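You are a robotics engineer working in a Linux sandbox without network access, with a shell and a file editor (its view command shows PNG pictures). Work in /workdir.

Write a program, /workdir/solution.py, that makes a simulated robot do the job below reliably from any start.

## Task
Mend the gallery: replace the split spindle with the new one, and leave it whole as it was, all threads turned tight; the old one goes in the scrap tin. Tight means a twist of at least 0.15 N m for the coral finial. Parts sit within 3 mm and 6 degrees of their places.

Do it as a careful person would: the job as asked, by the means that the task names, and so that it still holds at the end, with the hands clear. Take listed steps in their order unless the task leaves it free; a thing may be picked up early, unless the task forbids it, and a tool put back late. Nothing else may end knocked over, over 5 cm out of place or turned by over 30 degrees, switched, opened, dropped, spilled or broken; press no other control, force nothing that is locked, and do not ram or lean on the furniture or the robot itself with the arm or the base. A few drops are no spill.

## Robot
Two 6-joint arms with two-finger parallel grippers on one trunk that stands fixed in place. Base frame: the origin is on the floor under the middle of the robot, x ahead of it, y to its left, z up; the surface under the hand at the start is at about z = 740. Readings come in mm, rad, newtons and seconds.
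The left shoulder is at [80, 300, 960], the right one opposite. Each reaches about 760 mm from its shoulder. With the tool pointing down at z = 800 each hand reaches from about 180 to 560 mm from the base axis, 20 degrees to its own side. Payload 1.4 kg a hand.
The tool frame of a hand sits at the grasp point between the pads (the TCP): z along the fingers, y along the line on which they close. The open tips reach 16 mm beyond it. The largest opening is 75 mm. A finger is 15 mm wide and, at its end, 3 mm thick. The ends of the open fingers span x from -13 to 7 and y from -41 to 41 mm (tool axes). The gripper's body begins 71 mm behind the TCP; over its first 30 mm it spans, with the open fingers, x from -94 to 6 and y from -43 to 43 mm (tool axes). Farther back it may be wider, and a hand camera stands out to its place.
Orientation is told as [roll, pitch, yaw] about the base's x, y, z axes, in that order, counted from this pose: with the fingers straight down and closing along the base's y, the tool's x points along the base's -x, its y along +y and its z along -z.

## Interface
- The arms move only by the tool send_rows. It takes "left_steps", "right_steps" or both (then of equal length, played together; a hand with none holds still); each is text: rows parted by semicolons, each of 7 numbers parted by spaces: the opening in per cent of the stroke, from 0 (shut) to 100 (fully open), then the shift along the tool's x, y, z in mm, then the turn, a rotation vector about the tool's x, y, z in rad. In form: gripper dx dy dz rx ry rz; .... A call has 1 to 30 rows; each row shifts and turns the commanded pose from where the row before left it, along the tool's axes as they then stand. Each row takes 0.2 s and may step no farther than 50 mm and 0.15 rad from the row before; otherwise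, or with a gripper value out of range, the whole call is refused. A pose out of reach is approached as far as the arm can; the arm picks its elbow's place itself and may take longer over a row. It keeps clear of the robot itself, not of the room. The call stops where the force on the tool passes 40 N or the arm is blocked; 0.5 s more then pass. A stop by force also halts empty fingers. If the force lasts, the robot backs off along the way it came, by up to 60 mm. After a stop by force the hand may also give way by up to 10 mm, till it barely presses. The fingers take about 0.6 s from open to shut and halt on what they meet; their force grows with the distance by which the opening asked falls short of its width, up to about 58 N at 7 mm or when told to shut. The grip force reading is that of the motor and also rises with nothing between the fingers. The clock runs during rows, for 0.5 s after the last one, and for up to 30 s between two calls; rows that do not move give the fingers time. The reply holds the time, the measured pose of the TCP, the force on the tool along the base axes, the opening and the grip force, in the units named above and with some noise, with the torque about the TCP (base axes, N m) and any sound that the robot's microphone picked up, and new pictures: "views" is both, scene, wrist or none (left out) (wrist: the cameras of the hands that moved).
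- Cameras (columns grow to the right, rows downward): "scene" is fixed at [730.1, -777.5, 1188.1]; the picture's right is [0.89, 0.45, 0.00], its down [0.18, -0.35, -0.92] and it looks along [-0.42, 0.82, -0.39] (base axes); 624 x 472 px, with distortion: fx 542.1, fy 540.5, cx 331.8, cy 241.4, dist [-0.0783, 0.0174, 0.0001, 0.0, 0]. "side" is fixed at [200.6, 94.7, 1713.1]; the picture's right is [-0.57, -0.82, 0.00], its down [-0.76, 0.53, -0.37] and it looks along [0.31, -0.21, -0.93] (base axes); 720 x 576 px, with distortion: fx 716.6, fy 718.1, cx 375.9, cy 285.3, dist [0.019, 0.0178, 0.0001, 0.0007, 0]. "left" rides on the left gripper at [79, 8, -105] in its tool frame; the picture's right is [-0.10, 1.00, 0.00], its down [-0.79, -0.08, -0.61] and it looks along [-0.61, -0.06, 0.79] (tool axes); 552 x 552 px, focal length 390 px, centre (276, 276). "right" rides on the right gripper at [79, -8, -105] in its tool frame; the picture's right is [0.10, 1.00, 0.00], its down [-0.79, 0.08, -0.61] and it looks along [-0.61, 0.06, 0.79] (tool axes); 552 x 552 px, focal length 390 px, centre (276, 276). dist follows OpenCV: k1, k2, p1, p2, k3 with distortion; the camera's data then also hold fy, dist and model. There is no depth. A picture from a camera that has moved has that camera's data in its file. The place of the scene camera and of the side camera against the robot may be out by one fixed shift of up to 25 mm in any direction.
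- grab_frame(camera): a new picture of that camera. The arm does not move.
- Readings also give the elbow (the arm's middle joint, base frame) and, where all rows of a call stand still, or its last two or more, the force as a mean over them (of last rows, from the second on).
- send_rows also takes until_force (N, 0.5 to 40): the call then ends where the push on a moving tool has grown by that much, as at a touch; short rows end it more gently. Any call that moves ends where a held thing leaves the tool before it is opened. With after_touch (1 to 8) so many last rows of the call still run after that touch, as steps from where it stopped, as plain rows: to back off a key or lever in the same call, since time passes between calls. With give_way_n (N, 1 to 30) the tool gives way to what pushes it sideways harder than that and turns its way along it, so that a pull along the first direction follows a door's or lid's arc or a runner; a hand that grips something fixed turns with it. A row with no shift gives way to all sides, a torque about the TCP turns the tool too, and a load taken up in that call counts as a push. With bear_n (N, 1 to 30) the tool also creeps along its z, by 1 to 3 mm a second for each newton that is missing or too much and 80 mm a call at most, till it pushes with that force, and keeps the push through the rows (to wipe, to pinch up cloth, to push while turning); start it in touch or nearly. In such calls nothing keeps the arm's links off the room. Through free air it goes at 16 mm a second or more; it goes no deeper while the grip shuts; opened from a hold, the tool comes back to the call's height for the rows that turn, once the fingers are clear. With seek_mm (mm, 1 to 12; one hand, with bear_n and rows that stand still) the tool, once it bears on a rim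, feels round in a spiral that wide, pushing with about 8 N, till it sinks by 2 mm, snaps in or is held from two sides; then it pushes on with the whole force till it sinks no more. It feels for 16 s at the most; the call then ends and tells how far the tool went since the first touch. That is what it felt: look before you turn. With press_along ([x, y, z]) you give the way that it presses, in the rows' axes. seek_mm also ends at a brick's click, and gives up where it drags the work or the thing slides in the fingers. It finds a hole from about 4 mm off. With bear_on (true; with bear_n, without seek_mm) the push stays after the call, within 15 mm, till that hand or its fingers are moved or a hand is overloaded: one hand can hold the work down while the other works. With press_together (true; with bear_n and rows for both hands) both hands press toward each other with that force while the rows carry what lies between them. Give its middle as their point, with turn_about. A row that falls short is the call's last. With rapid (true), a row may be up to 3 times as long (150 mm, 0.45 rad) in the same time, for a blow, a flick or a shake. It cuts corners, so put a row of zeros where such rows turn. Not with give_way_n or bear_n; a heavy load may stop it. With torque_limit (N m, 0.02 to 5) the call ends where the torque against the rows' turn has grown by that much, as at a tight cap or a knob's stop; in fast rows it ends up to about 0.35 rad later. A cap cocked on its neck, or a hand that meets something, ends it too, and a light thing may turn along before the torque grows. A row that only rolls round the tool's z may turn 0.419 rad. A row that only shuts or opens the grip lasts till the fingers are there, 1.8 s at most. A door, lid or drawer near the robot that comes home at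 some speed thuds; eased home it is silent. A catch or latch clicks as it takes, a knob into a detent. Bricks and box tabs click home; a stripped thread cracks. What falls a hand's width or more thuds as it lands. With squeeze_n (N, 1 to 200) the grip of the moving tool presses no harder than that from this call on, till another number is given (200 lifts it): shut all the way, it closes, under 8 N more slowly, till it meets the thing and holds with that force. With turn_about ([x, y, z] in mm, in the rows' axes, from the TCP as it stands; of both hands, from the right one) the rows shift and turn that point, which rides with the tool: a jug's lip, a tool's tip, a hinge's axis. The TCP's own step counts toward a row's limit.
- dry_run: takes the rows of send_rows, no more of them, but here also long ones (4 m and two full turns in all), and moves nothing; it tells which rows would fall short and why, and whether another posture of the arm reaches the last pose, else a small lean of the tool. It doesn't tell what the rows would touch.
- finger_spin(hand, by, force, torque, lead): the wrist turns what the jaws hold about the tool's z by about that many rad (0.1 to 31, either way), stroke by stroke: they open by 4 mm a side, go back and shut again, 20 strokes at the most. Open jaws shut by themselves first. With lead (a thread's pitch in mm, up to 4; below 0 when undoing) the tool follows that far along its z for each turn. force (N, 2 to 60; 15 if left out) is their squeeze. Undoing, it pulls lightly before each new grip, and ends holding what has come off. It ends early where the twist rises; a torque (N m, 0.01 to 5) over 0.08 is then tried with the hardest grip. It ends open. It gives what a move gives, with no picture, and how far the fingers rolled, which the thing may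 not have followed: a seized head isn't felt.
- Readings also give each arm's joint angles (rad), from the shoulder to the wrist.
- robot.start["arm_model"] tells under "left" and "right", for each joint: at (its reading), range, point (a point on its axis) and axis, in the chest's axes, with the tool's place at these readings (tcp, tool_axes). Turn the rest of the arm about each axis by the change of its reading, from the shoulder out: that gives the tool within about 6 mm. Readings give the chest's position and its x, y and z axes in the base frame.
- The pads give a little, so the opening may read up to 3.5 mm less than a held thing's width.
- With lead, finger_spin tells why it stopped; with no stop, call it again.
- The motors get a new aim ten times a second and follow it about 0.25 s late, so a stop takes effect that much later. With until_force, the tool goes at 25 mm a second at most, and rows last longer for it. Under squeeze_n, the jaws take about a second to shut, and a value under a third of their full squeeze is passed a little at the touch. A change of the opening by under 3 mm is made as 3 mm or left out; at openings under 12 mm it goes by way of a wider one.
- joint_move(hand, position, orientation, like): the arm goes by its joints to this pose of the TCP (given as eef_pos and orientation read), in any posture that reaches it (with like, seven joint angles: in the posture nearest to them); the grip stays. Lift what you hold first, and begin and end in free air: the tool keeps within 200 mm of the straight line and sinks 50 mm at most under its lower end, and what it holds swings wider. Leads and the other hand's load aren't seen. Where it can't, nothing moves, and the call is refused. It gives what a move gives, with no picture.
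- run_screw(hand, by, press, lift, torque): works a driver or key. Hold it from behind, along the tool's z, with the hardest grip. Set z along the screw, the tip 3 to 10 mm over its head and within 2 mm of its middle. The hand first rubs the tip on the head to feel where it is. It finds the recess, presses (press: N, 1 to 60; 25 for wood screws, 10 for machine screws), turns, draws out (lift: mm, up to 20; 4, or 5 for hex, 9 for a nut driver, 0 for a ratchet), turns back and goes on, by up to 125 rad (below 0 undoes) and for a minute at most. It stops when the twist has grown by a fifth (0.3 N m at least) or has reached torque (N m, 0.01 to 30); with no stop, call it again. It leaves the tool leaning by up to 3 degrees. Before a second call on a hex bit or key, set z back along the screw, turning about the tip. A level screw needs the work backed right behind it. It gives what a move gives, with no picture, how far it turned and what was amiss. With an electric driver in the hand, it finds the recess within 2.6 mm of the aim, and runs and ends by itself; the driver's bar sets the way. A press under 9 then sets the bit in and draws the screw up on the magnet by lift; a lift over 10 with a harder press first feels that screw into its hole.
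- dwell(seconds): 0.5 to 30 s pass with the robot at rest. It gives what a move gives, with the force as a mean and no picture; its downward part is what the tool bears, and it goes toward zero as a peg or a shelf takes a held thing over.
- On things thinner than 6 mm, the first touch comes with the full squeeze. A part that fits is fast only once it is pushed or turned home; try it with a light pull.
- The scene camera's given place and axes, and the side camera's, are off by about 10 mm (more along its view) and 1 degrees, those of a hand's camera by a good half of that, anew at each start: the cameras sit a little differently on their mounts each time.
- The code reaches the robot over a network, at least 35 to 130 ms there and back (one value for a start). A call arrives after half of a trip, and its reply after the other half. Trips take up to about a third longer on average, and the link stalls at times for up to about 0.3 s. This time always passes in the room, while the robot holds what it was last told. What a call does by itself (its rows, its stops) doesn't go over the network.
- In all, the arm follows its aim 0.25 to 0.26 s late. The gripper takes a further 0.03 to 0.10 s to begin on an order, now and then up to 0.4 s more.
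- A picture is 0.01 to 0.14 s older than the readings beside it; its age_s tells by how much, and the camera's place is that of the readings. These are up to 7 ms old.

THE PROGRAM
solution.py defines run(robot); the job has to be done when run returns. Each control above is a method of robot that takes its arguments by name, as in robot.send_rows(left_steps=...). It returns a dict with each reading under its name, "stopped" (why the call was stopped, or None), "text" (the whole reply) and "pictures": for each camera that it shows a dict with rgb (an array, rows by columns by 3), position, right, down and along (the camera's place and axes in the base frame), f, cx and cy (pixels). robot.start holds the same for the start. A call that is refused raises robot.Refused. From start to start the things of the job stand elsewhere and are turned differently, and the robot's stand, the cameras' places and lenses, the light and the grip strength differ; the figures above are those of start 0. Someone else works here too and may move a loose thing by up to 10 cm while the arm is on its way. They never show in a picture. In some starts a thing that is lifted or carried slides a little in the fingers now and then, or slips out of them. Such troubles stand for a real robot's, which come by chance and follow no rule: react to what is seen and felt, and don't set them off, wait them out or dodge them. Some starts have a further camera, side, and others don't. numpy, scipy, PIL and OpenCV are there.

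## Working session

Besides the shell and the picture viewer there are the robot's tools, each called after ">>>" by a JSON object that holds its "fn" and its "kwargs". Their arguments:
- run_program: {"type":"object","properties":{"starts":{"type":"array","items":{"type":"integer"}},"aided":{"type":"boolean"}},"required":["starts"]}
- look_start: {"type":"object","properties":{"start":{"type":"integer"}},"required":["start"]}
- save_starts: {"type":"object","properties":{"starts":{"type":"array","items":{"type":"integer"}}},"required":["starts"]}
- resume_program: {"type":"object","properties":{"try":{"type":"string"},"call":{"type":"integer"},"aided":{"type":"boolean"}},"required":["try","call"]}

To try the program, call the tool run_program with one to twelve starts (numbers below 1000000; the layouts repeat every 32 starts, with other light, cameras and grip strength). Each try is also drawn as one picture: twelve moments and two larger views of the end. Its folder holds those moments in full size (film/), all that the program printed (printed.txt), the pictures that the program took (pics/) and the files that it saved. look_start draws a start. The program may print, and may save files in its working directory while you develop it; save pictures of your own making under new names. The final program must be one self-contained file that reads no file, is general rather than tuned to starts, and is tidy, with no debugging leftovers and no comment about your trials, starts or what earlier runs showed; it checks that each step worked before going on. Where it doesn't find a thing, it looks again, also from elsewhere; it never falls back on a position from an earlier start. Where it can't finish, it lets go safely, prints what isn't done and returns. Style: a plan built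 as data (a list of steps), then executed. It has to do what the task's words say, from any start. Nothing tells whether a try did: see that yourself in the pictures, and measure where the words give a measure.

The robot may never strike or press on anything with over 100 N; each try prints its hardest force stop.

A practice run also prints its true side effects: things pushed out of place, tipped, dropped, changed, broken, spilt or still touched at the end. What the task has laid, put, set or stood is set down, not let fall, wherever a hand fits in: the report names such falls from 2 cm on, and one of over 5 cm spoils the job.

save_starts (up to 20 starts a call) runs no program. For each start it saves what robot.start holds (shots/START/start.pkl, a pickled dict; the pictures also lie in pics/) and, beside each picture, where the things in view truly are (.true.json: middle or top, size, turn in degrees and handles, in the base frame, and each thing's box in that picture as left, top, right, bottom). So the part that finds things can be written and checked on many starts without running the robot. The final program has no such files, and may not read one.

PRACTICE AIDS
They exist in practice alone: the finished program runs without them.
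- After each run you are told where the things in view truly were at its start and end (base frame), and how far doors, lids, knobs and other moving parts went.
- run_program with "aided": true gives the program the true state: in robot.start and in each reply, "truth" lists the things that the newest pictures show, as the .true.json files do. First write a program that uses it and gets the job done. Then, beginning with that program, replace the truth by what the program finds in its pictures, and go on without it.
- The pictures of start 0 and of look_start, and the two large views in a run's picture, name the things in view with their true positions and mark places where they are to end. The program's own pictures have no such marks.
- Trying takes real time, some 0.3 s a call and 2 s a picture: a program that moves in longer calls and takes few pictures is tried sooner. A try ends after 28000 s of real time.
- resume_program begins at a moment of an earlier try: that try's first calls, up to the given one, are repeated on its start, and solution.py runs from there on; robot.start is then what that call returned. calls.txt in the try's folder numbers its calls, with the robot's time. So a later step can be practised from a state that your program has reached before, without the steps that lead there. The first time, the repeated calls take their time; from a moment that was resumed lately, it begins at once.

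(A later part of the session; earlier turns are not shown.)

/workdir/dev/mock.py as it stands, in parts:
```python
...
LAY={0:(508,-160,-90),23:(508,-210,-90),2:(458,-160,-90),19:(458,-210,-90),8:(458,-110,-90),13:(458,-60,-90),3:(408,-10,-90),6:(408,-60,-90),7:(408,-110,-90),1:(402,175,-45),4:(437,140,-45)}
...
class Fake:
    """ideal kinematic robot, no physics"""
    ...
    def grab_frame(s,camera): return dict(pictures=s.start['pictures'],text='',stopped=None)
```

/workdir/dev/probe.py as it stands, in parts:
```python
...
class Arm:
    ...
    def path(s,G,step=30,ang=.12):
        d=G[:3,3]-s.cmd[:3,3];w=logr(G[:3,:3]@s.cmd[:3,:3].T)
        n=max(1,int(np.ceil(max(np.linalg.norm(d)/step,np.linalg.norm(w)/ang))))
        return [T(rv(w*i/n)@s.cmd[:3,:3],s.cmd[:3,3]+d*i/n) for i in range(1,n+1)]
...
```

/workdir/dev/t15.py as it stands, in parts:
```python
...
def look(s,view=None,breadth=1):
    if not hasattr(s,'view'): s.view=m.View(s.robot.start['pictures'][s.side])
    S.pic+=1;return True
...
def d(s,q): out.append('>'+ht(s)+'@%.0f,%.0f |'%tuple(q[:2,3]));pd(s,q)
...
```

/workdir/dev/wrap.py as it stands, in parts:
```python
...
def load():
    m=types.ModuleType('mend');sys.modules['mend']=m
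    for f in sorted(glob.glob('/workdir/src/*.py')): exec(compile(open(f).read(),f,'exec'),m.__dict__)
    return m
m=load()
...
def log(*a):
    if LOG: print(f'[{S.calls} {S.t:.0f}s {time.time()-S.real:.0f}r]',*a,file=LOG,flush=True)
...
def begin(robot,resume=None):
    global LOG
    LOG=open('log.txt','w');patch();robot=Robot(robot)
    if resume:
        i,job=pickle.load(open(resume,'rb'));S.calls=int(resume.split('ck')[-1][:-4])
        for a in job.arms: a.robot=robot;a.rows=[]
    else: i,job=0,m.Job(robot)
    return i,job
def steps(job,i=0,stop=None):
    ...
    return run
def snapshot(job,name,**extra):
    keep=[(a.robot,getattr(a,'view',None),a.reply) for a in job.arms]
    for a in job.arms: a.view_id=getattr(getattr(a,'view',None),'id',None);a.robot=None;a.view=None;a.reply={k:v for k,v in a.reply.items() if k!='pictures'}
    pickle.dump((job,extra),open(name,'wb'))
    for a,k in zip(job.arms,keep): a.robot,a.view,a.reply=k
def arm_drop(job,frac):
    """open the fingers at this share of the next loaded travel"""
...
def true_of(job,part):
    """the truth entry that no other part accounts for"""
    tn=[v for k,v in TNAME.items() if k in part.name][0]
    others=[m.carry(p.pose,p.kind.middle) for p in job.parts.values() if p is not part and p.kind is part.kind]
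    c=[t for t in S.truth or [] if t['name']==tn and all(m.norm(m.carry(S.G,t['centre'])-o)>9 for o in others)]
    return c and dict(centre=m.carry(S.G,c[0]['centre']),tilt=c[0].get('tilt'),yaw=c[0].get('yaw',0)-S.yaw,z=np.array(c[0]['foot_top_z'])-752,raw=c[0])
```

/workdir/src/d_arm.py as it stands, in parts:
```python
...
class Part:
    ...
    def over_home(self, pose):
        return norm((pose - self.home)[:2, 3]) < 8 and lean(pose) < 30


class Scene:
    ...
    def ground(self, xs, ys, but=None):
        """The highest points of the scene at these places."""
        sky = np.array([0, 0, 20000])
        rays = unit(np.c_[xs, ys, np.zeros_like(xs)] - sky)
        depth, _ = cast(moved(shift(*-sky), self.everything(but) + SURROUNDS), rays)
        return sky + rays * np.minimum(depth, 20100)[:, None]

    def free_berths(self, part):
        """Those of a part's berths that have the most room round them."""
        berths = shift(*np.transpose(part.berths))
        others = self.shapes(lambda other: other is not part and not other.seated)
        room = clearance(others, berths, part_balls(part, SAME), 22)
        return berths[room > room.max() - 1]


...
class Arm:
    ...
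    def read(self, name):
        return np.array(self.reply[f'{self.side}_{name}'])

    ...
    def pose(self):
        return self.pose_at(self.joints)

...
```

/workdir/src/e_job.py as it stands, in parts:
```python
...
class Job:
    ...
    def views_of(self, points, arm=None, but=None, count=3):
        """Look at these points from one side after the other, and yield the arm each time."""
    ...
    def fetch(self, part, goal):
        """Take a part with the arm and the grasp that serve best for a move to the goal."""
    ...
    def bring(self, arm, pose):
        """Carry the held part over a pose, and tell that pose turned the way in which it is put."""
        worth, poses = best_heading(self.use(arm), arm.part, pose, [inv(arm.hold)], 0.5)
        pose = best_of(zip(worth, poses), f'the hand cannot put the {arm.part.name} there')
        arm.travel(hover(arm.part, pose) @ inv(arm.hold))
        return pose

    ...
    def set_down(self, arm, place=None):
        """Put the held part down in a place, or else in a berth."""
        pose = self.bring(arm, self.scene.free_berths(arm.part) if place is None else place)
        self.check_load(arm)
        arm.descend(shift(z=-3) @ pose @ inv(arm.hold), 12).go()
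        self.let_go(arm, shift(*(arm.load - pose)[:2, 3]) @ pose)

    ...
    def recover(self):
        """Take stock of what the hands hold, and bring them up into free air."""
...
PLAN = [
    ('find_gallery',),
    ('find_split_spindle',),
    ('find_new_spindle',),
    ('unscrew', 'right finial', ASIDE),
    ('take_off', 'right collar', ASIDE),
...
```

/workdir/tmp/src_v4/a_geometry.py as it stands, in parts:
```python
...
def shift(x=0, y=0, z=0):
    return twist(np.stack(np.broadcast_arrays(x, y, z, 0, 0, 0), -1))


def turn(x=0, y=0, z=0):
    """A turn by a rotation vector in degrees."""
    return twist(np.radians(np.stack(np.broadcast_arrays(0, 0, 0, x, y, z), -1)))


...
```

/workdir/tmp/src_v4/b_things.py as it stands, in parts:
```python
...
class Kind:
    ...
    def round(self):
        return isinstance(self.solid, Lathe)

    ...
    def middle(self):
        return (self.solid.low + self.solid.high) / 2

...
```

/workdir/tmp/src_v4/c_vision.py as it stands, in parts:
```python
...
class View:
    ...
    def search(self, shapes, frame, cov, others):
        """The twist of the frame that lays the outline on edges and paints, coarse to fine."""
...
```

>>> {"fn": "run_program", "kwargs": {"starts": [256,257,258,259,260,262,263,264,265,269,275,279], "aided": true}}

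```text
start 256: the program ran to its end; ended at 181 s after 71 calls; force stops 0; side effects: none; picture: runs/022_start256/film.png
truly, at the start (base frame, mm): spindle middle [508.0, -70.0, 822.0], turned -90.0 degrees; spindle middle [488.0, -425.0, 796.0], turned -90.0 degrees; spindle middle [508.0, -160.0, 822.0], turned -90.0 degrees; spindle middle [508.0, -205.0, 822.0], turned -90.0 degrees; spindle middle [508.0, -250.0, 822.0], turned -90.0 degrees; gallery rail middle [508.0, -160.0, 859.0], turned -90.0 degrees; oak capping strip middle [508.0, -160.0, 870.0], turned -90.0 degrees; brass collar middle [508.0, -20.0, 878.0], turned -90.0 degrees; brass collar middle [508.0, -300.0, 878.0], turned -90.0 degrees; coral finial middle [508.0, -20.0, 899.0], turned -90.0 degrees; coral finial middle [508.0, -300.0, 899.0], turned -90.0 degrees; split spindle middle [508.0, -115.0, 822.0], turned -90.0 degrees; scrap tray top [528.0, 140.0, 756.0], turned -90.0 degrees; repair work board middle [443.0, -160.0, 753.0], turned -90.0 degrees; dresser gallery middle [473.0, -160.0, 822.0], turned -90.0 degrees; scrap tin middle [528.0, 140.0, 764.0], turned -90.0 degrees
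truly, at the end (base frame, mm): spindle middle [508.0, -70.0, 822.0], turned -90.0 degrees; spindle middle [488.0, -425.0, 796.0], turned -90.0 degrees; spindle middle [508.0, -160.0, 822.0], turned -90.0 degrees; spindle middle [509.0, -205.0, 822.0], turned -90.0 degrees; spindle middle [509.0, -250.0, 822.0], turned -90.0 degrees; gallery rail middle [509.0, -160.0, 859.0], turned -90.0 degrees; oak capping strip middle [509.0, -160.0, 870.0], turned -90.0 degrees; brass collar middle [508.0, -20.0, 878.0], turned -90.0 degrees; brass collar middle [508.0, -300.0, 878.0], turned -90.0 degrees; coral finial middle [508.0, -20.0, 899.0], turned -90.0 degrees; coral finial middle [397.0, -372.0, 767.0], turned -89.0 degrees; split spindle middle [508.0, -115.0, 822.0], turned -90.0 degrees; scrap tray top [528.0, 140.0, 756.0], turned -90.0 degrees; repair work board middle [443.0, -160.0, 753.0], turned -90.0 degrees; dresser gallery middle [474.0, -160.0, 822.0], turned -90.0 degrees
EXC TypeError("snapshot() got multiple values for argument 'name'")

start 257: the program ran to its end; ended at 200 s after 81 calls; force stops 0; side effects: none; picture: runs/022_start257/film.png
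truly, at the start (base frame, mm): spindle middle [338.0, 239.0, 822.0], turned -45.0 degrees; spindle middle [575.0, -26.0, 796.0], turned -45.0 degrees; spindle middle [402.0, 175.0, 822.0], turned -45.0 degrees; spindle middle [433.0, 144.0, 822.0], turned -45.0 degrees; spindle middle [465.0, 112.0, 822.0], turned -45.0 degrees; gallery rail middle [402.0, 175.0, 859.0], turned -45.0 degrees; oak capping strip middle [402.0, 175.0, 870.0], turned -45.0 degrees; brass collar middle [303.0, 274.0, 878.0], turned -45.0 degrees; brass collar middle [501.0, 76.0, 878.0], turned -45.0 degrees; coral finial middle [303.0, 274.0, 899.0], turned -45.0 degrees; coral finial middle [501.0, 76.0, 899.0], turned -45.0 degrees; split spindle middle [370.0, 207.0, 822.0], turned -45.0 degrees; scrap tray top [204.0, 402.0, 756.0], turned -45.0 degrees; gallery leaflet middle [545.0, 358.0, 873.0], turned -47.0 degrees; dresser gallery middle [377.0, 151.0, 822.0], turned -45.0 degrees; repair work board middle [356.0, 129.0, 753.0], turned -45.0 degrees
truly, at the end (base frame, mm): spindle middle [338.0, 239.0, 822.0], turned -45.0 degrees; spindle middle [575.0, -26.0, 796.0], turned -45.0 degrees; spindle middle [402.0, 175.0, 822.0], turned -45.0 degrees; spindle middle [434.0, 143.0, 822.0], turned -45.0 degrees; spindle middle [465.0, 111.0, 822.0], turned -45.0 degrees; gallery rail middle [402.0, 175.0, 859.0], turned -45.0 degrees; oak capping strip middle [402.0, 175.0, 870.0], turned -45.0 degrees; brass collar middle [303.0, 274.0, 878.0], turned -45.0 degrees; brass collar middle [501.0, 76.0, 878.0], turned -45.0 degrees; coral finial middle [303.0, 274.0, 899.0], turned -45.0 degrees; coral finial middle [459.0, -38.0, 769.0], turned -65.0 degrees; split spindle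 middle [370.0, 207.0, 822.0], turned -45.0 degrees; scrap tray top [204.0, 402.0, 756.0], turned -45.0 degrees; scrap tin middle [204.0, 402.0, 764.0], turned -45.0 degrees; repair work board middle [356.0, 129.0, 753.0], turned -45.0 degrees; gallery leaflet middle [545.0, 358.0, 873.0], turned -47.0 degrees
EXC TypeError("snapshot() got multiple values for argument 'name'")

start 258: the program ran to its end; ended at 167 s after 62 calls; force stops 0; side effects: none; picture: runs/022_start258/film.png
truly, at the start (base frame, mm): spindle middle [458.0, -70.0, 822.0], turned -90.0 degrees; spindle middle [438.0, -425.0, 796.0], turned -90.0 degrees; spindle middle [458.0, -160.0, 822.0], turned -90.0 degrees; spindle middle [458.0, -205.0, 822.0], turned -90.0 degrees; spindle middle [458.0, -250.0, 822.0], turned -90.0 degrees; gallery rail middle [458.0, -160.0, 859.0], turned -90.0 degrees; oak capping strip middle [458.0, -160.0, 870.0], turned -90.0 degrees; brass collar middle [458.0, -20.0, 878.0], turned -90.0 degrees; brass collar middle [458.0, -300.0, 878.0], turned -90.0 degrees; coral finial middle [458.0, -20.0, 899.0], turned -90.0 degrees; coral finial middle [458.0, -300.0, 899.0], turned -90.0 degrees; split spindle middle [458.0, -115.0, 822.0], turned -90.0 degrees; scrap tray top [478.0, 140.0, 756.0], turned -90.0 degrees; dresser gallery middle [423.0, -160.0, 822.0], turned -90.0 degrees; repair work board middle [393.0, -160.0, 753.0], turned -90.0 degrees; scrap tin middle [478.0, 140.0, 764.0], turned -90.0 degrees
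truly, at the end (base frame, mm): spindle middle [458.0, -70.0, 822.0], turned -90.0 degrees; spindle middle [438.0, -425.0, 796.0], turned -90.0 degrees; spindle middle [458.0, -160.0, 822.0], turned -90.0 degrees; spindle middle [459.0, -205.0, 822.0], turned -90.0 degrees; spindle middle [459.0, -250.0, 822.0], turned -90.0 degrees; gallery rail middle [458.0, -160.0, 859.0], turned -90.0 degrees; oak capping strip middle [458.0, -160.0, 870.0], turned -90.0 degrees; brass collar middle [458.0, -20.0, 878.0], turned -90.0 degrees; brass collar middle [458.0, -300.0, 878.0], turned -90.0 degrees; coral finial middle [458.0, -20.0, 899.0], turned -90.0 degrees; coral finial middle [442.0, -339.0, 769.0], turned -109.0 degrees; split spindle middle [458.0, -115.0, 822.0], turned -90.0 degrees; scrap tray top [478.0, 140.0, 756.0], turned -90.0 degrees; dresser gallery middle [423.0, -161.0, 822.0], turned -90.0 degrees; repair work board middle [393.0, -160.0, 753.0], turned -90.0 degrees; gallery leaflet middle [687.0, -169.0, 873.0], turned -90.0 degrees
EXC TypeError("snapshot() got multiple values for argument 'name'")

start 259: the program ran to its end; ended at 168 s after 62 calls; force stops 0; side effects: none; picture: runs/022_start259/film.png
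truly, at the start (base frame, mm): spindle middle [408.0, 80.0, 822.0], turned -90.0 degrees; spindle middle [388.0, -275.0, 796.0], turned -90.0 degrees; spindle middle [408.0, -10.0, 822.0], turned -90.0 degrees; spindle middle [408.0, -55.0, 822.0], turned -90.0 degrees; spindle middle [408.0, -100.0, 822.0], turned -90.0 degrees; gallery rail middle [408.0, -10.0, 859.0], turned -90.0 degrees; oak capping strip middle [408.0, -10.0, 870.0], turned -90.0 degrees; brass collar middle [408.0, 130.0, 878.0], turned -90.0 degrees; brass collar middle [408.0, -150.0, 878.0], turned -90.0 degrees; coral finial middle [408.0, 130.0, 899.0], turned -90.0 degrees; coral finial middle [408.0, -150.0, 899.0], turned -90.0 degrees; split spindle middle [408.0, 35.0, 822.0], turned -90.0 degrees; scrap tray top [428.0, 290.0, 756.0], turned -90.0 degrees; scrap tin middle [428.0, 290.0, 764.0], turned -90.0 degrees; paint-spattered t-shirt middle [675.0, 364.0, 780.0], its own corners (two of the hem, then the upper outer ends) [[557.0, 373.0, 742.0], [686.0, 383.0, 741.0], [573.0, 258.0, 741.0], [602.0, 433.0, 741.0]], the middle of its top edge [808.0, 338.0, 746.0], 13% lying open; repair work board middle [343.0, -10.0, 753.0], turned -90.0 degrees
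truly, at the end (base frame, mm): spindle middle [408.0, 80.0, 822.0], turned -90.0 degrees; spindle middle [388.0, -275.0, 796.0], turned -90.0 degrees; spindle middle [408.0, -10.0, 822.0], turned -90.0 degrees; spindle middle [408.0, -55.0, 822.0], turned -90.0 degrees; spindle middle [408.0, -100.0, 822.0], turned -90.0 degrees; gallery rail middle [408.0, -10.0, 859.0], turned -90.0 degrees; oak capping strip middle [408.0, -10.0, 870.0], turned -90.0 degrees; brass collar middle [408.0, 130.0, 878.0], turned -90.0 degrees; brass collar middle [409.0, -150.0, 878.0], turned -90.0 degrees; coral finial middle [408.0, 130.0, 899.0], turned -90.0 degrees; coral finial middle [213.0, -215.0, 767.0], turned -44.0 degrees; split spindle middle [408.0, 35.0, 822.0], turned -90.0 degrees; scrap tray top [428.0, 290.0, 756.0], turned -90.0 degrees; repair work board middle [343.0, -10.0, 753.0], turned -90.0 degrees; dresser gallery middle [373.0, -10.0, 822.0], turned -90.0 degrees; scrap tin middle [428.0, 290.0, 764.0], turned -90.0 degrees
EXC TypeError("snapshot() got multiple values for argument 'name'")

start 260: the program ran to its end; ended at 227 s after 86 calls; force stops 0; side effects: none; picture: runs/022_start260/film.png
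truly, at the start (base frame, mm): spindle middle [373.0, 204.0, 822.0], turned -45.0 degrees; spindle middle [610.0, -62.0, 796.0], turned -45.0 degrees; spindle middle [437.0, 140.0, 822.0], turned -45.0 degrees; spindle middle [469.0, 108.0, 822.0], turned -45.0 degrees; spindle middle [501.0, 76.0, 822.0], turned -45.0 degrees; gallery rail middle [437.0, 140.0, 859.0], turned -45.0 degrees; oak capping strip middle [437.0, 140.0, 870.0], turned -45.0 degrees; brass collar middle [338.0, 239.0, 878.0], turned -45.0 degrees; brass collar middle [536.0, 41.0, 878.0], turned -45.0 degrees; coral finial middle [338.0, 239.0, 899.0], turned -45.0 degrees; coral finial middle [536.0, 41.0, 899.0], turned -45.0 degrees; split spindle middle [405.0, 172.0, 822.0], turned -45.0 degrees; scrap tray top [239.0, 366.0, 756.0], turned -45.0 degrees; gallery leaflet middle [582.0, 327.0, 873.0], turned -44.0 degrees; scrap tin middle [239.0, 366.0, 764.0], turned -45.0 degrees; dresser gallery middle [412.0, 115.0, 822.0], turned -45.0 degrees
truly, at the end (base frame, mm): spindle middle [373.0, 204.0, 822.0], turned -45.0 degrees; spindle middle [610.0, -62.0, 796.0], turned -45.0 degrees; spindle middle [437.0, 140.0, 822.0], turned -45.0 degrees; spindle middle [469.0, 108.0, 822.0], turned -45.0 degrees; spindle middle [501.0, 76.0, 822.0], turned -45.0 degrees; gallery rail middle [437.0, 140.0, 859.0], turned -45.0 degrees; oak capping strip middle [437.0, 140.0, 870.0], turned -45.0 degrees; brass collar middle [338.0, 239.0, 878.0], turned -45.0 degrees; brass collar middle [536.0, 41.0, 878.0], turned -45.0 degrees; coral finial middle [338.0, 239.0, 899.0], turned -45.0 degrees; coral finial middle [469.0, -77.0, 767.0], turned -55.0 degrees; split spindle middle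 [405.0, 172.0, 822.0], turned -45.0 degrees; scrap tray top [239.0, 366.0, 756.0], turned -45.0 degrees; dresser gallery middle [412.0, 115.0, 822.0], turned -45.0 degrees; repair work board middle [391.0, 94.0, 753.0], turned -45.0 degrees; gallery leaflet middle [582.0, 327.0, 873.0], turned -44.0 degrees
EXC TypeError("snapshot() got multiple values for argument 'name'")

start 262: the program ran to its end; ended at 161 s after 62 calls; force stops 0; side effects: ga finial1 on the floor; picture: runs/022_start262/film.png
truly, at the start (base frame, mm): spindle middle [408.0, 30.0, 822.0], turned -90.0 degrees; spindle middle [388.0, -325.0, 796.0], turned -90.0 degrees; spindle middle [408.0, -60.0, 822.0], turned -90.0 degrees; spindle middle [408.0, -105.0, 822.0], turned -90.0 degrees; spindle middle [408.0, -150.0, 822.0], turned -90.0 degrees; gallery rail middle [408.0, -60.0, 859.0], turned -90.0 degrees; oak capping strip middle [408.0, -60.0, 870.0], turned -90.0 degrees; brass collar middle [408.0, 80.0, 878.0], turned -90.0 degrees; brass collar middle [408.0, -200.0, 878.0], turned -90.0 degrees; coral finial middle [408.0, 80.0, 899.0], turned -90.0 degrees; coral finial middle [408.0, -200.0, 899.0], turned -90.0 degrees; split spindle middle [408.0, -15.0, 822.0], turned -90.0 degrees; scrap tray top [428.0, 240.0, 756.0], turned -90.0 degrees; scrap tin middle [428.0, 240.0, 764.0], turned -90.0 degrees; dresser gallery middle [373.0, -60.0, 822.0], turned -90.0 degrees; repair work board middle [343.0, -60.0, 753.0], turned -90.0 degrees
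truly, at the end (base frame, mm): spindle middle [408.0, 30.0, 822.0], turned -90.0 degrees; spindle middle [388.0, -325.0, 796.0], turned -90.0 degrees; spindle middle [408.0, -60.0, 822.0], turned -90.0 degrees; spindle middle [408.0, -105.0, 822.0], turned -90.0 degrees; spindle middle [408.0, -150.0, 822.0], turned -90.0 degrees; gallery rail middle [408.0, -60.0, 859.0], turned -90.0 degrees; oak capping strip middle [408.0, -60.0, 870.0], turned -90.0 degrees; brass collar middle [408.0, 80.0, 878.0], turned -90.0 degrees; brass collar middle [409.0, -200.0, 878.0], turned -90.0 degrees; coral finial middle [408.0, 80.0, 899.0], turned -90.0 degrees; coral finial middle [450.0, 48.0, 12.0], turned -10.0 degrees; split spindle middle [408.0, -15.0, 822.0], turned -90.0 degrees; scrap tray top [428.0, 240.0, 756.0], turned -90.0 degrees; dresser gallery middle [373.0, -60.0, 822.0], turned -90.0 degrees; repair work board middle [343.0, -60.0, 753.0], turned -90.0 degrees; scrap tin middle [428.0, 240.0, 764.0], turned -90.0 degrees
EXC TypeError("snapshot() got multiple values for argument 'name'")

start 263: the program ran to its end; ended at 171 s after 63 calls; force stops 0; side effects: none; picture: runs/022_start263/film.png
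truly, at the start (base frame, mm): spindle middle [408.0, -20.0, 822.0], turned -90.0 degrees; spindle middle [388.0, -375.0, 796.0], turned -90.0 degrees; spindle middle [408.0, -110.0, 822.0], turned -90.0 degrees; spindle middle [408.0, -155.0, 822.0], turned -90.0 degrees; spindle middle [408.0, -200.0, 822.0], turned -90.0 degrees; gallery rail middle [408.0, -110.0, 859.0], turned -90.0 degrees; oak capping strip middle [408.0, -110.0, 870.0], turned -90.0 degrees; brass collar middle [408.0, 30.0, 878.0], turned -90.0 degrees; brass collar middle [408.0, -250.0, 878.0], turned -90.0 degrees; coral finial middle [408.0, 30.0, 899.0], turned -90.0 degrees; coral finial middle [408.0, -250.0, 899.0], turned -90.0 degrees; split spindle middle [408.0, -65.0, 822.0], turned -90.0 degrees; scrap tray top [428.0, 190.0, 756.0], turned -90.0 degrees; scrap tin middle [428.0, 190.0, 764.0], turned -90.0 degrees; repair work board middle [343.0, -110.0, 753.0], turned -90.0 degrees; dresser gallery middle [373.0, -110.0, 822.0], turned -90.0 degrees
truly, at the end (base frame, mm): spindle middle [408.0, -20.0, 822.0], turned -90.0 degrees; spindle middle [388.0, -375.0, 796.0], turned -90.0 degrees; spindle middle [408.0, -110.0, 822.0], turned -90.0 degrees; spindle middle [408.0, -155.0, 822.0], turned -90.0 degrees; spindle middle [409.0, -200.0, 822.0], turned -90.0 degrees; gallery rail middle [408.0, -110.0, 859.0], turned -90.0 degrees; oak capping strip middle [408.0, -110.0, 870.0], turned -90.0 degrees; brass collar middle [408.0, 30.0, 878.0], turned -90.0 degrees; brass collar middle [408.0, -250.0, 878.0], turned -90.0 degrees; coral finial middle [408.0, 30.0, 899.0], turned -90.0 degrees; coral finial middle [253.0, 17.0, 767.0], turned 24.0 degrees; split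 spindle middle [408.0, -65.0, 822.0], turned -90.0 degrees; scrap tray top [428.0, 190.0, 756.0], turned -90.0 degrees; scrap tin middle [428.0, 190.0, 764.0], turned -90.0 degrees; dresser gallery middle [373.0, -110.0, 822.0], turned -90.0 degrees; repair work board middle [343.0, -110.0, 753.0], turned -90.0 degrees
EXC TypeError("snapshot() got multiple values for argument 'name'")

start 264: the program ran to its end; ended at 172 s after 64 calls; force stops 0; side effects: none; picture: runs/022_start264/film.png
truly, at the start (base frame, mm): spindle middle [458.0, -20.0, 822.0], turned -90.0 degrees; spindle middle [438.0, -375.0, 796.0], turned -90.0 degrees; spindle middle [458.0, -110.0, 822.0], turned -90.0 degrees; spindle middle [458.0, -155.0, 822.0], turned -90.0 degrees; spindle middle [458.0, -200.0, 822.0], turned -90.0 degrees; gallery rail middle [458.0, -110.0, 859.0], turned -90.0 degrees; oak capping strip middle [458.0, -110.0, 870.0], turned -90.0 degrees; brass collar middle [458.0, 30.0, 878.0], turned -90.0 degrees; brass collar middle [458.0, -250.0, 878.0], turned -90.0 degrees; coral finial middle [458.0, 30.0, 899.0], turned -90.0 degrees; coral finial middle [458.0, -250.0, 899.0], turned -90.0 degrees; split spindle middle [458.0, -65.0, 822.0], turned -90.0 degrees; scrap tray top [478.0, 190.0, 756.0], turned -90.0 degrees; scrap tin middle [478.0, 190.0, 764.0], turned -90.0 degrees; repair work board middle [393.0, -110.0, 753.0], turned -90.0 degrees; dresser gallery middle [423.0, -110.0, 822.0], turned -90.0 degrees
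truly, at the end (base frame, mm): spindle middle [458.0, -20.0, 822.0], turned -90.0 degrees; spindle middle [438.0, -375.0, 796.0], turned -90.0 degrees; spindle middle [459.0, -110.0, 822.0], turned -90.0 degrees; spindle middle [459.0, -155.0, 822.0], turned -90.0 degrees; spindle middle [459.0, -200.0, 822.0], turned -90.0 degrees; gallery rail middle [459.0, -110.0, 859.0], turned -90.0 degrees; oak capping strip middle [459.0, -110.0, 870.0], turned -90.0 degrees; brass collar middle [458.0, 30.0, 878.0], turned -90.0 degrees; brass collar middle [459.0, -250.0, 878.0], turned -90.0 degrees; coral finial middle [458.0, 30.0, 899.0], turned -90.0 degrees; coral finial middle [402.0, -341.0, 769.0], turned -122.0 degrees; split spindle middle [458.0, -65.0, 822.0], turned -90.0 degrees; scrap tray top [478.0, 190.0, 756.0], turned -90.0 degrees; dresser gallery middle [424.0, -110.0, 822.0], turned -90.0 degrees; repair work board middle [393.0, -110.0, 753.0], turned -90.0 degrees; gallery leaflet middle [687.0, -79.0, 873.0], turned -87.0 degrees
EXC TypeError("snapshot() got multiple values for argument 'name'")

start 265: the program ran to its end; ended at 249 s after 91 calls; force stops 0; side effects: none; picture: runs/022_start265/film.png
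truly, at the start (base frame, mm): spindle middle [373.0, 204.0, 822.0], turned -45.0 degrees; spindle middle [610.0, -62.0, 796.0], turned -45.0 degrees; spindle middle [437.0, 140.0, 822.0], turned -45.0 degrees; spindle middle [469.0, 108.0, 822.0], turned -45.0 degrees; spindle middle [501.0, 76.0, 822.0], turned -45.0 degrees; gallery rail middle [437.0, 140.0, 859.0], turned -45.0 degrees; oak capping strip middle [437.0, 140.0, 870.0], turned -45.0 degrees; brass collar middle [338.0, 239.0, 878.0], turned -45.0 degrees; brass collar middle [536.0, 41.0, 878.0], turned -45.0 degrees; coral finial middle [338.0, 239.0, 899.0], turned -45.0 degrees; coral finial middle [536.0, 41.0, 899.0], turned -45.0 degrees; split spindle middle [405.0, 172.0, 822.0], turned -45.0 degrees; scrap tray top [239.0, 366.0, 756.0], turned -45.0 degrees; gallery leaflet middle [599.0, 334.0, 873.0], turned -36.0 degrees; scrap tin middle [239.0, 366.0, 764.0], turned -45.0 degrees; dresser gallery middle [412.0, 115.0, 822.0], turned -45.0 degrees
truly, at the end (base frame, mm): spindle middle [374.0, 203.0, 822.0], turned -45.0 degrees; spindle middle [610.0, -62.0, 796.0], turned -45.0 degrees; spindle middle [437.0, 139.0, 822.0], turned -45.0 degrees; spindle middle [469.0, 108.0, 822.0], turned -45.0 degrees; spindle middle [501.0, 76.0, 822.0], turned -45.0 degrees; gallery rail middle [437.0, 139.0, 859.0], turned -45.0 degrees; oak capping strip middle [437.0, 139.0, 870.0], turned -45.0 degrees; brass collar middle [338.0, 239.0, 878.0], turned -45.0 degrees; brass collar middle [536.0, 40.0, 878.0], turned -45.0 degrees; coral finial middle [338.0, 239.0, 899.0], turned -45.0 degrees; coral finial middle [482.0, -103.0, 769.0], turned -104.0 degrees; split spindle middle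 [406.0, 171.0, 822.0], turned -45.0 degrees; scrap tray top [239.0, 366.0, 756.0], turned -45.0 degrees; scrap tin middle [239.0, 366.0, 764.0], turned -45.0 degrees; repair work board middle [391.0, 94.0, 753.0], turned -45.0 degrees; dresser gallery middle [413.0, 115.0, 822.0], turned -45.0 degrees
EXC TypeError("snapshot() got multiple values for argument 'name'")

start 269: the program ran to its end; ended at 179 s after 66 calls; force stops 0; side effects: none; picture: runs/022_start269/film.png
truly, at the start (base frame, mm): spindle middle [458.0, 30.0, 822.0], turned -90.0 degrees; spindle middle [438.0, -325.0, 796.0], turned -90.0 degrees; spindle middle [458.0, -60.0, 822.0], turned -90.0 degrees; spindle middle [458.0, -105.0, 822.0], turned -90.0 degrees; spindle middle [458.0, -150.0, 822.0], turned -90.0 degrees; gallery rail middle [458.0, -60.0, 859.0], turned -90.0 degrees; oak capping strip middle [458.0, -60.0, 870.0], turned -90.0 degrees; brass collar middle [458.0, 80.0, 878.0], turned -90.0 degrees; brass collar middle [458.0, -200.0, 878.0], turned -90.0 degrees; coral finial middle [458.0, 80.0, 899.0], turned -90.0 degrees; coral finial middle [458.0, -200.0, 899.0], turned -90.0 degrees; split spindle middle [458.0, -15.0, 822.0], turned -90.0 degrees; scrap tray top [478.0, 240.0, 756.0], turned -90.0 degrees; scrap tin middle [478.0, 240.0, 764.0], turned -90.0 degrees; repair work board middle [393.0, -60.0, 753.0], turned -90.0 degrees; dresser gallery middle [423.0, -60.0, 822.0], turned -90.0 degrees
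truly, at the end (base frame, mm): spindle middle [458.0, 30.0, 822.0], turned -90.0 degrees; spindle middle [438.0, -325.0, 796.0], turned -90.0 degrees; spindle middle [458.0, -60.0, 822.0], turned -90.0 degrees; spindle middle [459.0, -105.0, 822.0], turned -90.0 degrees; spindle middle [459.0, -150.0, 822.0], turned -90.0 degrees; gallery rail middle [459.0, -60.0, 859.0], turned -90.0 degrees; oak capping strip middle [459.0, -60.0, 870.0], turned -90.0 degrees; brass collar middle [458.0, 80.0, 878.0], turned -90.0 degrees; brass collar middle [458.0, -200.0, 878.0], turned -90.0 degrees; coral finial middle [458.0, 80.0, 899.0], turned -90.0 degrees; coral finial middle [337.0, -239.0, 764.0], turned -93.0 degrees; split spindle middle [458.0, -15.0, 822.0], turned -90.0 degrees; scrap tray top [478.0, 240.0, 756.0], turned -90.0 degrees; repair work board middle [393.0, -60.0, 753.0], turned -90.0 degrees; dresser gallery middle [424.0, -60.0, 822.0], turned -90.0 degrees; scrap tin middle [478.0, 240.0, 764.0], turned -90.0 degrees
EXC TypeError("snapshot() got multiple values for argument 'name'")

start 275: the program ran to its end; ended at 165 s after 63 calls; force stops 0; side effects: none; picture: runs/022_start275/film.png
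truly, at the start (base frame, mm): spindle middle [458.0, -120.0, 822.0], turned -90.0 degrees; spindle middle [438.0, -475.0, 796.0], turned -90.0 degrees; spindle middle [458.0, -210.0, 822.0], turned -90.0 degrees; spindle middle [458.0, -255.0, 822.0], turned -90.0 degrees; spindle middle [458.0, -300.0, 822.0], turned -90.0 degrees; gallery rail middle [458.0, -210.0, 859.0], turned -90.0 degrees; oak capping strip middle [458.0, -210.0, 870.0], turned -90.0 degrees; brass collar middle [458.0, -70.0, 878.0], turned -90.0 degrees; brass collar middle [458.0, -350.0, 878.0], turned -90.0 degrees; coral finial middle [458.0, -70.0, 899.0], turned -90.0 degrees; coral finial middle [458.0, -350.0, 899.0], turned -90.0 degrees; split spindle middle [458.0, -165.0, 822.0], turned -90.0 degrees; scrap tray top [478.0, 90.0, 756.0], turned -90.0 degrees; dresser gallery middle [423.0, -210.0, 822.0], turned -90.0 degrees; repair work board middle [393.0, -210.0, 753.0], turned -90.0 degrees; scrap tin middle [478.0, 90.0, 764.0], turned -90.0 degrees
truly, at the end (base frame, mm): spindle middle [458.0, -120.0, 822.0], turned -90.0 degrees; spindle middle [438.0, -475.0, 796.0], turned -90.0 degrees; spindle middle [459.0, -210.0, 822.0], turned -90.0 degrees; spindle middle [459.0, -255.0, 822.0], turned -90.0 degrees; spindle middle [459.0, -300.0, 822.0], turned -90.0 degrees; gallery rail middle [459.0, -210.0, 859.0], turned -90.0 degrees; oak capping strip middle [459.0, -210.0, 870.0], turned -90.0 degrees; brass collar middle [458.0, -70.0, 878.0], turned -90.0 degrees; brass collar middle [459.0, -350.0, 878.0], turned -90.0 degrees; coral finial middle [458.0, -70.0, 899.0], turned -90.0 degrees; coral finial middle [350.0, -455.0, 769.0], turned -98.0 degrees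; split spindle middle [458.0, -165.0, 822.0], turned -90.0 degrees; scrap tray top [478.0, 90.0, 756.0], turned -90.0 degrees; repair work board middle [393.0, -210.0, 753.0], turned -90.0 degrees; dresser gallery middle [424.0, -211.0, 822.0], turned -90.0 degrees; corner block middle [495.0, -850.0, 747.0], turned -90.0 degrees
EXC TypeError("snapshot() got multiple values for argument 'name'")

start 279: the program ran to its end; ended at 181 s after 70 calls; force stops 0; side effects: none; picture: runs/022_start279/film.png
truly, at the start (base frame, mm): spindle middle [508.0, -120.0, 822.0], turned -90.0 degrees; spindle middle [488.0, -475.0, 796.0], turned -90.0 degrees; spindle middle [508.0, -210.0, 822.0], turned -90.0 degrees; spindle middle [508.0, -255.0, 822.0], turned -90.0 degrees; spindle middle [508.0, -300.0, 822.0], turned -90.0 degrees; gallery rail middle [508.0, -210.0, 859.0], turned -90.0 degrees; oak capping strip middle [508.0, -210.0, 870.0], turned -90.0 degrees; brass collar middle [508.0, -70.0, 878.0], turned -90.0 degrees; brass collar middle [508.0, -350.0, 878.0], turned -90.0 degrees; coral finial middle [508.0, -70.0, 899.0], turned -90.0 degrees; coral finial middle [508.0, -350.0, 899.0], turned -90.0 degrees; split spindle middle [508.0, -165.0, 822.0], turned -90.0 degrees; scrap tray top [528.0, 90.0, 756.0], turned -90.0 degrees; scrap tin middle [528.0, 90.0, 764.0], turned -90.0 degrees; paint-spattered t-shirt middle [775.0, 164.0, 780.0], its own corners (two of the hem, then the upper outer ends) [[657.0, 173.0, 742.0], [786.0, 183.0, 741.0], [673.0, 58.0, 741.0], [702.0, 233.0, 741.0]], the middle of its top edge [908.0, 138.0, 746.0], 13% lying open; corner block middle [545.0, -850.0, 747.0], turned -90.0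 degrees
truly, at the end (base frame, mm): spindle middle [508.0, -120.0, 822.0], turned -90.0 degrees; spindle middle [488.0, -475.0, 796.0], turned -90.0 degrees; spindle middle [508.0, -210.0, 822.0], turned -90.0 degrees; spindle middle [508.0, -255.0, 822.0], turned -90.0 degrees; spindle middle [508.0, -300.0, 822.0], turned -90.0 degrees; gallery rail middle [508.0, -210.0, 859.0], turned -90.0 degrees; oak capping strip middle [508.0, -210.0, 870.0], turned -90.0 degrees; brass collar middle [508.0, -70.0, 878.0], turned -90.0 degrees; brass collar middle [508.0, -350.0, 878.0], turned -90.0 degrees; coral finial middle [508.0, -70.0, 899.0], turned -90.0 degrees; coral finial middle [468.0, -363.0, 809.0], turned -78.0 degrees; split spindle middle [508.0, -165.0, 822.0], turned -90.0 degrees; scrap tray top [528.0, 90.0, 756.0], turned -90.0 degrees; dresser gallery middle [473.0, -210.0, 822.0], turned -90.0 degrees; repair work board middle [443.0, -210.0, 753.0], turned -90.0 degrees
EXC TypeError("snapshot() got multiple values for argument 'name'")
```

```bash
cd /workdir; sed -i "s/def snapshot(job,name,/def snapshot(job,file,/; s/open(name,'wb'))/open(file,'wb'))/" dev/wrap.py; for d in runs/022_*; do echo -n "${d: -3} "; grep -A40 DROP $d/log.txt | grep "DROP\|TRUE coral" | cut -d']' -f2- | tr -s ' ' | tr '\n' ' '; echo; done; grep -A6 DROP runs/022_start262/log.txt | cut -c1-250
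```

```text
256  DROP right finial row 15 of 20 at [199.32 -73.99 27.78]  TRUE coral finial [ 212. -111. 15.] tilt 137 yaw 1.0 
257  DROP right finial row 15 of 22 at [ 196.3 -130.19 34.2 ]  TRUE coral finial [ 191. -110. 17.] tilt 0 yaw -20.0 
258  DROP right finial row 13 of 19 at [156.62 -6.08 158.4 ]  TRUE coral finial [179. -16. 17.] tilt 0 yaw -19.0 
259  DROP right finial row 22 of 43 at [ 196.37 -164.21 101.03]  TRUE coral finial [ 205. -195. 15.] tilt 137 yaw 46.0 
260  DROP right finial row 12 of 20 at [ 195.68 -119.37 43.94]  TRUE coral finial [ 176. -131. 15.] tilt 137 yaw -10.0 
262  DROP right finial row 14 of 27 at [ -81.1 -103.97 134.62]  TRUE coral finial [-108. 42. -740.] tilt 75 yaw 80.0 
263  DROP right finial row 7 of 27 at [-131.34 -116.72 105.33]  TRUE coral finial [-127. -155. 15.] tilt 137 yaw 114.0 
264  DROP right finial row 9 of 19 at [206.87 -32.86 130.26]  TRUE coral finial [231. -56. 17.] tilt 0 yaw -32.0 
265  DROP right finial row 4 of 18 at [ 214.47 -131.23 81.44]  TRUE coral finial [ 204. -140. 17.] tilt 0 yaw -59.0 
269  DROP right finial row 8 of 18 at [163.18 -74.71 129.87]  TRUE coral finial [ 179. -121. 12.] tilt 73 yaw -3.0 
275  DROP right finial row 19 of 28 at [ 256.36 -128.51 53.88]  TRUE coral finial [ 245. -108. 17.] tilt 0 yaw -8.0 
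279  DROP right finial row 12 of 17 at [142.85 -8.64 155.83]  TRUE coral finial [153. -40. 57.] tilt 0 yaw 12.0 
[55 147s 357r]   DROP right finial row 14 of 27 at [ -81.1  -103.97  134.62]
[56 152s 365r]    !! send_rows None ['heard: thud, thud']
[56 152s 365r] r g<travel 16 pad [ -82.47 -107.43  155.64] err [117.94  32.95 109.6 ] F [-0.8 -0.7  0.3] [-0.07  0.01  0.  ] op 30.8 0.1 
[57 154s 367r]    !! send_rows None ['heard: thud, thud, thud, thud']
[57 154s 367r] r g<travel 3 pad [ -84.27 -106.2   155.65] err [-0.71 -1.91 -0.09] F [-0.1 -0.8 -0.9] [-0.02  0.    0.03] op 18.7 0.0 
[57 154s 367r] TROUBLE induced drop
[59 156s 369r] r g<withdraw 1 pad [ -84.08 -105.8   155.68] err [-0.52 -1.5  -0.06] F [-0.6 -0.8  0.2] [0.01 0.05 0.04] op 39.6 0.0 {'squeeze_n': 200}
```

```bash
cd /workdir; grep -n "worth -= 0.0" tmp/src_v*/e_job.py | cut -c1-200; grep -n -A1 "^ASIDE" tmp/src_v*/e_job.py | grep "for x" | cut -c1-220; for d in runs/017_* runs/018_* runs/019_*; do echo "${d:5} $(grep TROUBLE $d/log.txt | head -2 | cut -d']' -f2 | cut -c1-90 | tr '\n' '|') $(grep -c 'TRUE coral.*tilt [0-9][0-9]' $d/log.txt)"; done; cat dev/t21.py
```

```text
tmp/src_v2/e_job.py:53:    worth -= 0.04 * norm((poses - part.home)[:, :3, 3], axis=1)
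tmp/src_v3/e_job.py:65:    worth -= 0.04 * norm((poses - part.home)[:, :3, 3], axis=1)
tmp/src_v4/e_job.py:75:    worth -= 0.04 * norm((poses - part.home)[:, :3, 3], axis=1) + 0.3 * poses[:, 2, 3]    # near, and low down
tmp/src_v2/e_job.py-478-         for x, y, z in ((135, -75, BASE_TOP), (85, -75, BASE_TOP), (200, -72, 0), (200, -140, 0), (265, -140, 0))]
tmp/src_v3/e_job.py-582-         for x, y, z in ((135, -75, BASE_TOP), (85, -75, BASE_TOP), (200, -72, 0), (200, -140, 0), (265, -140, 0))]
tmp/src_v4/e_job.py-635-         for x, y, z in ((135, -75, BASE_TOP), (85, -75, BASE_TOP), (200, -72, 0), (200, -140, 0), (265, -140, 0))]
017_start192  TROUBLE the fingers have missed the right collar ['attempt', 'put_on', 'fetch', 'take'| TROUBLE the fingers have missed the right collar ['attempt', 'put_on', 'fetch', 'take'| 0
017_start193  TROUBLE stopped in row 8 (left hand): the held thing left the tool; the commanded pose is| TROUBLE the left collar will not go down ['attempt', 'put_on', 'press_home'| 0
017_start194  TROUBLE the rail will not go down ['attempt', 'put_on', 'press_home'| TROUBLE the hand cannot put the rail there ['attempt', 'put_on', 'bring', 'best_of'| 1
017_start195  TROUBLE the fingers have missed the rail ['attempt', 'put_on', 'fetch', 'take'| TROUBLE the fingers have missed the rail ['attempt', 'put_on', 'fetch', 'take'| 0
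017_start196  TROUBLE the new spindle is not where it should be ['attempt', 'put_on', 'fetch', 'take', | TROUBLE the new spindle does not sit in the fingers ['attempt', 'put_on', 'enter', 'check| 0
017_start199  TROUBLE stopped in row 11 (right hand): the held thing left the tool; the commanded pose | TROUBLE no hand can move the right finial ['attempt', 'screw_on', 'fetch', 'best_of'| 1
017_start205  0
017_start215  TROUBLE the new spindle will not go in ['attempt', 'put_on', 'enter'| TROUBLE the new spindle will not go in ['attempt', 'put_on', 'enter'| 0
018_start192  
019_start192  
# offline: can a dropped (lying) finial/spindle be brought home?
import sys
args=sys.argv[1:];sys.argv[1:]=['[]','0']
exec(open('/workdir/dev/t15.py').read())
rng=np.random.default_rng(int(args[2]))
for s in eval(args[0]):
  res=[]
  for k in range(int(args[1])):
    out=[];x,y,h=LAY[s];m.Job.guess_gallery=lambda self,e,v:m.shift(x,y,752)@m.turn(z=h)
    r=Fake(pickle.load(open(f'/workdir/shots/{s}/start.pkl','rb')));j=m.Job(r)
    for a,*dd in m.PLAN[:3]: getattr(j,a)(*dd)
    j.scene.add('tin',m.TIN,m.shift(-300,20))
    name=['left finial','right finial','new spindle'][k%3];p=j.parts[name]
    if k%3==2:
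        j.parts['cap'].pose=m.shift(0,-150,8);j.parts['rail'].pose=m.shift(0,-150,17);j.parts.pop('split spindle')
    while 1:
        c=np.array([(-170,-60),(170,-60),(100,-50)][k%3])+rng.normal(size=2)*(70,60)
        if not -215<c[1]<90: continue
        g=j.scene.ground([c[0]],[c[1]],p)[0]
        if g[2]>45: g[2]=40
        P=m.shift(*g)@p.kind.stances[rng.integers(1,37)]
        if m.clearance(j.scene.everything(p),P[None],m.part_balls(p,m.SAME))>-1: break
    p.pose=P;t0=time.time();out=[]
    try: j.bring(j.fetch(p,p.home),p.home);o='ok%d'%sum(':' in x for x in out)
    except m.Trouble as e: o='FAIL '+str(e)[:12]
    res.append(f'{name[0]}{g.round().astype(int)}{m.bearing(P[:3,2]):.0f} {o} {time.time()-t0:.0f}s' if o[0]=='F' else f'{name[0]}:{o},{time.time()-t0:.0f}s')
  print(s,*res,sep=' | ',flush=True)grep: runs/018_start192/log.txt: No such file or directory
grep: runs/018_start192/log.txt: No such file or directory
grep: runs/019_start192/log.txt: No such file or directory
grep: runs/019_start192/log.txt: No such file or directory
```

```bash
cd /workdir; sed -i 's/worth -= 0.04 \* norm((poses - part.home)/worth -= 0.07 * norm((poses - part.home)/' src/e_job.py
cat > dev/drops.py <<'E'
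import sys,re
sys.path.insert(0,'/workdir/dev')
from wrap import *
def after(job,robot,part):
    job.recover();T=None
    xs, ys = np.mgrid[-90:91:90, -90:91:90].reshape(2, -1);x,y=part.pose[:2,3]
    for k in range(2):
        area=job.scene.ground(x+xs,np.minimum(y+ys,100),part)
        if k and not T:
            for c in robot.start['pictures']:
                if c in('side','scene') and not T: robot.grab_frame(camera=c);T=true_of(job,part)
        if k and T and part.kind.round: area=np.clip([T['centre']],(-400,-220,0),(400,90,150))
        try:
            for arm in job.views_of(area,but=part,count=1+k):
                T=true_of(job,part) or T
                snapshot(job,f'snap{S.pic:03d}.pkl',side=arm.side,name=part.name,T=T,shown=bool(true_of(job,part)),k=k)
        except m.Trouble as e: log('TROUBLE',e)
    log('LANDED',part.name,T and (T['centre'].round(0),T['tilt'],T['yaw'],T['z']),S.pic)
    if T: part.pose=m.shift(*T['centre'])@m.turn(z=T['yaw'])@m.shift(*-part.kind.middle)
    return T
@guard
def run(robot):
    i,job=begin(robot);robot=job.arms[0].robot
    rng=np.random.default_rng(1000+int(re.search(r'start(\d+)',os.getcwd()).group(1)))
    steps(job,0,3)
    def sd(self,arm,place=None):
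        part=arm.part;goal=self.scene.free_berths(part)
        if rng.random()<.5: self.bring(arm,goal);goal=part.home
        elif not part.over_home(arm.load): self.bring(arm,part.home)
        arm_drop(job,rng.uniform(.15,.8));self.bring(arm,goal)
    m.Job.set_down=sd;m.Job.move_into_the_open=lambda *a:None
    for a,*d in m.PLAN[3:12]:
      for rep in range(3):
        log('=====',a,d[:1],rep)
        S.drop=None
        if a in('scrap','put_on'): arm_drop(job,rng.uniform(.2,.8))
        try:
            if rep: job.set_down(job.fetch(part,part.home))
            else: getattr(job,a)(*d)
            break
        except m.Trouble as e:
            log('TROUBLE',e)
            if 'induced' not in str(e) and 'left the tool' not in str(e):
                if job.busy_arm: return
                job.recover();break
            part=job.parts[d[0]];T=after(job,robot,part)
            if T and not part.kind.round and T['centre'][2]>95 and (T['tilt']>3 or rep==2): return
            if not T or T['tilt']>3 or a in('scrap','put_on') or T['centre'][2]<-20: break
            part.lost=False
    log('===== end')
E
cp dev/drops.py solution.py; cat > tmp/t.py <<'E'
import sys
sys.argv[1:]=['[]','0'];sys.path.insert(0,'/workdir/dev')
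exec(open('/workdir/dev/t15.py').read())
import drops
out=[];s=2;x,y,h=LAY[s];m.Job.guess_gallery=lambda self,e,v:m.shift(x,y,752)@m.turn(z=h)
m.Arm.still_holds=lambda s:not any(x.name=='recover' for x in traceback.extract_stack())
os.makedirs('/workdir/tmp/start2',exist_ok=True);os.chdir('/workdir/tmp/start2');m.log=wrap.log
drops.true_of=lambda j,p:dict(centre=np.array([50,-60,40+p.kind.middle[2]]),tilt=0,yaw=0,z=0)
drops.run(Fake(pickle.load(open(f'/workdir/shots/{s}/start.pkl','rb'))))
E
export OMP_NUM_THREADS=1; timeout 280 python3 tmp/t.py; grep "=====\|TROUBLE\|LANDED" tmp/start2/log.txt | cut -c1-100 | tail -22
```

```text
EXC AttributeError("'NoneType' object has no attribute 'shows'")
[0 0s 1r] ===== 0 find_gallery [] real 1
[7 26s 1r] ===== 1 find_split_spindle [] real 1
```

```bash
cd /workdir; sed -i "s/if not hasattr(s,'view'):/if getattr(s,'view',None) is None:/" dev/t15.py; export OMP_NUM_THREADS=1; timeout 400 python3 tmp/t.py; grep "=====\|TROUBLE\|LANDED" tmp/start2/log.txt | cut -c1-100 | tail -12
```

```text
[272 706s 51r] LANDED rail (array([ 50., -60.,  47.]), 0, 0, 0) 141
[272 706s 51r] ===== take_off ['rail'] 2
[280 727s 51r] TROUBLE induced drop
[286 739s 52r] LANDED rail (array([ 50., -60.,  47.]), 0, 0, 0) 148
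[286 739s 52r] ===== find_tin [] 0
[288 749s 52r] ===== scrap ['split spindle'] 0
[296 769s 54r] TROUBLE induced drop
[303 786s 55r] LANDED split spindle (array([ 50., -60.,  80.]), 0, 0, 0) 157
[303 786s 55r] ===== put_on ['new spindle'] 0
[311 806s 57r] TROUBLE induced drop
[317 822s 58r] LANDED new spindle (array([ 50., -60.,  80.]), 0, 0, 0) 165
[317 822s 58r] ===== end
```

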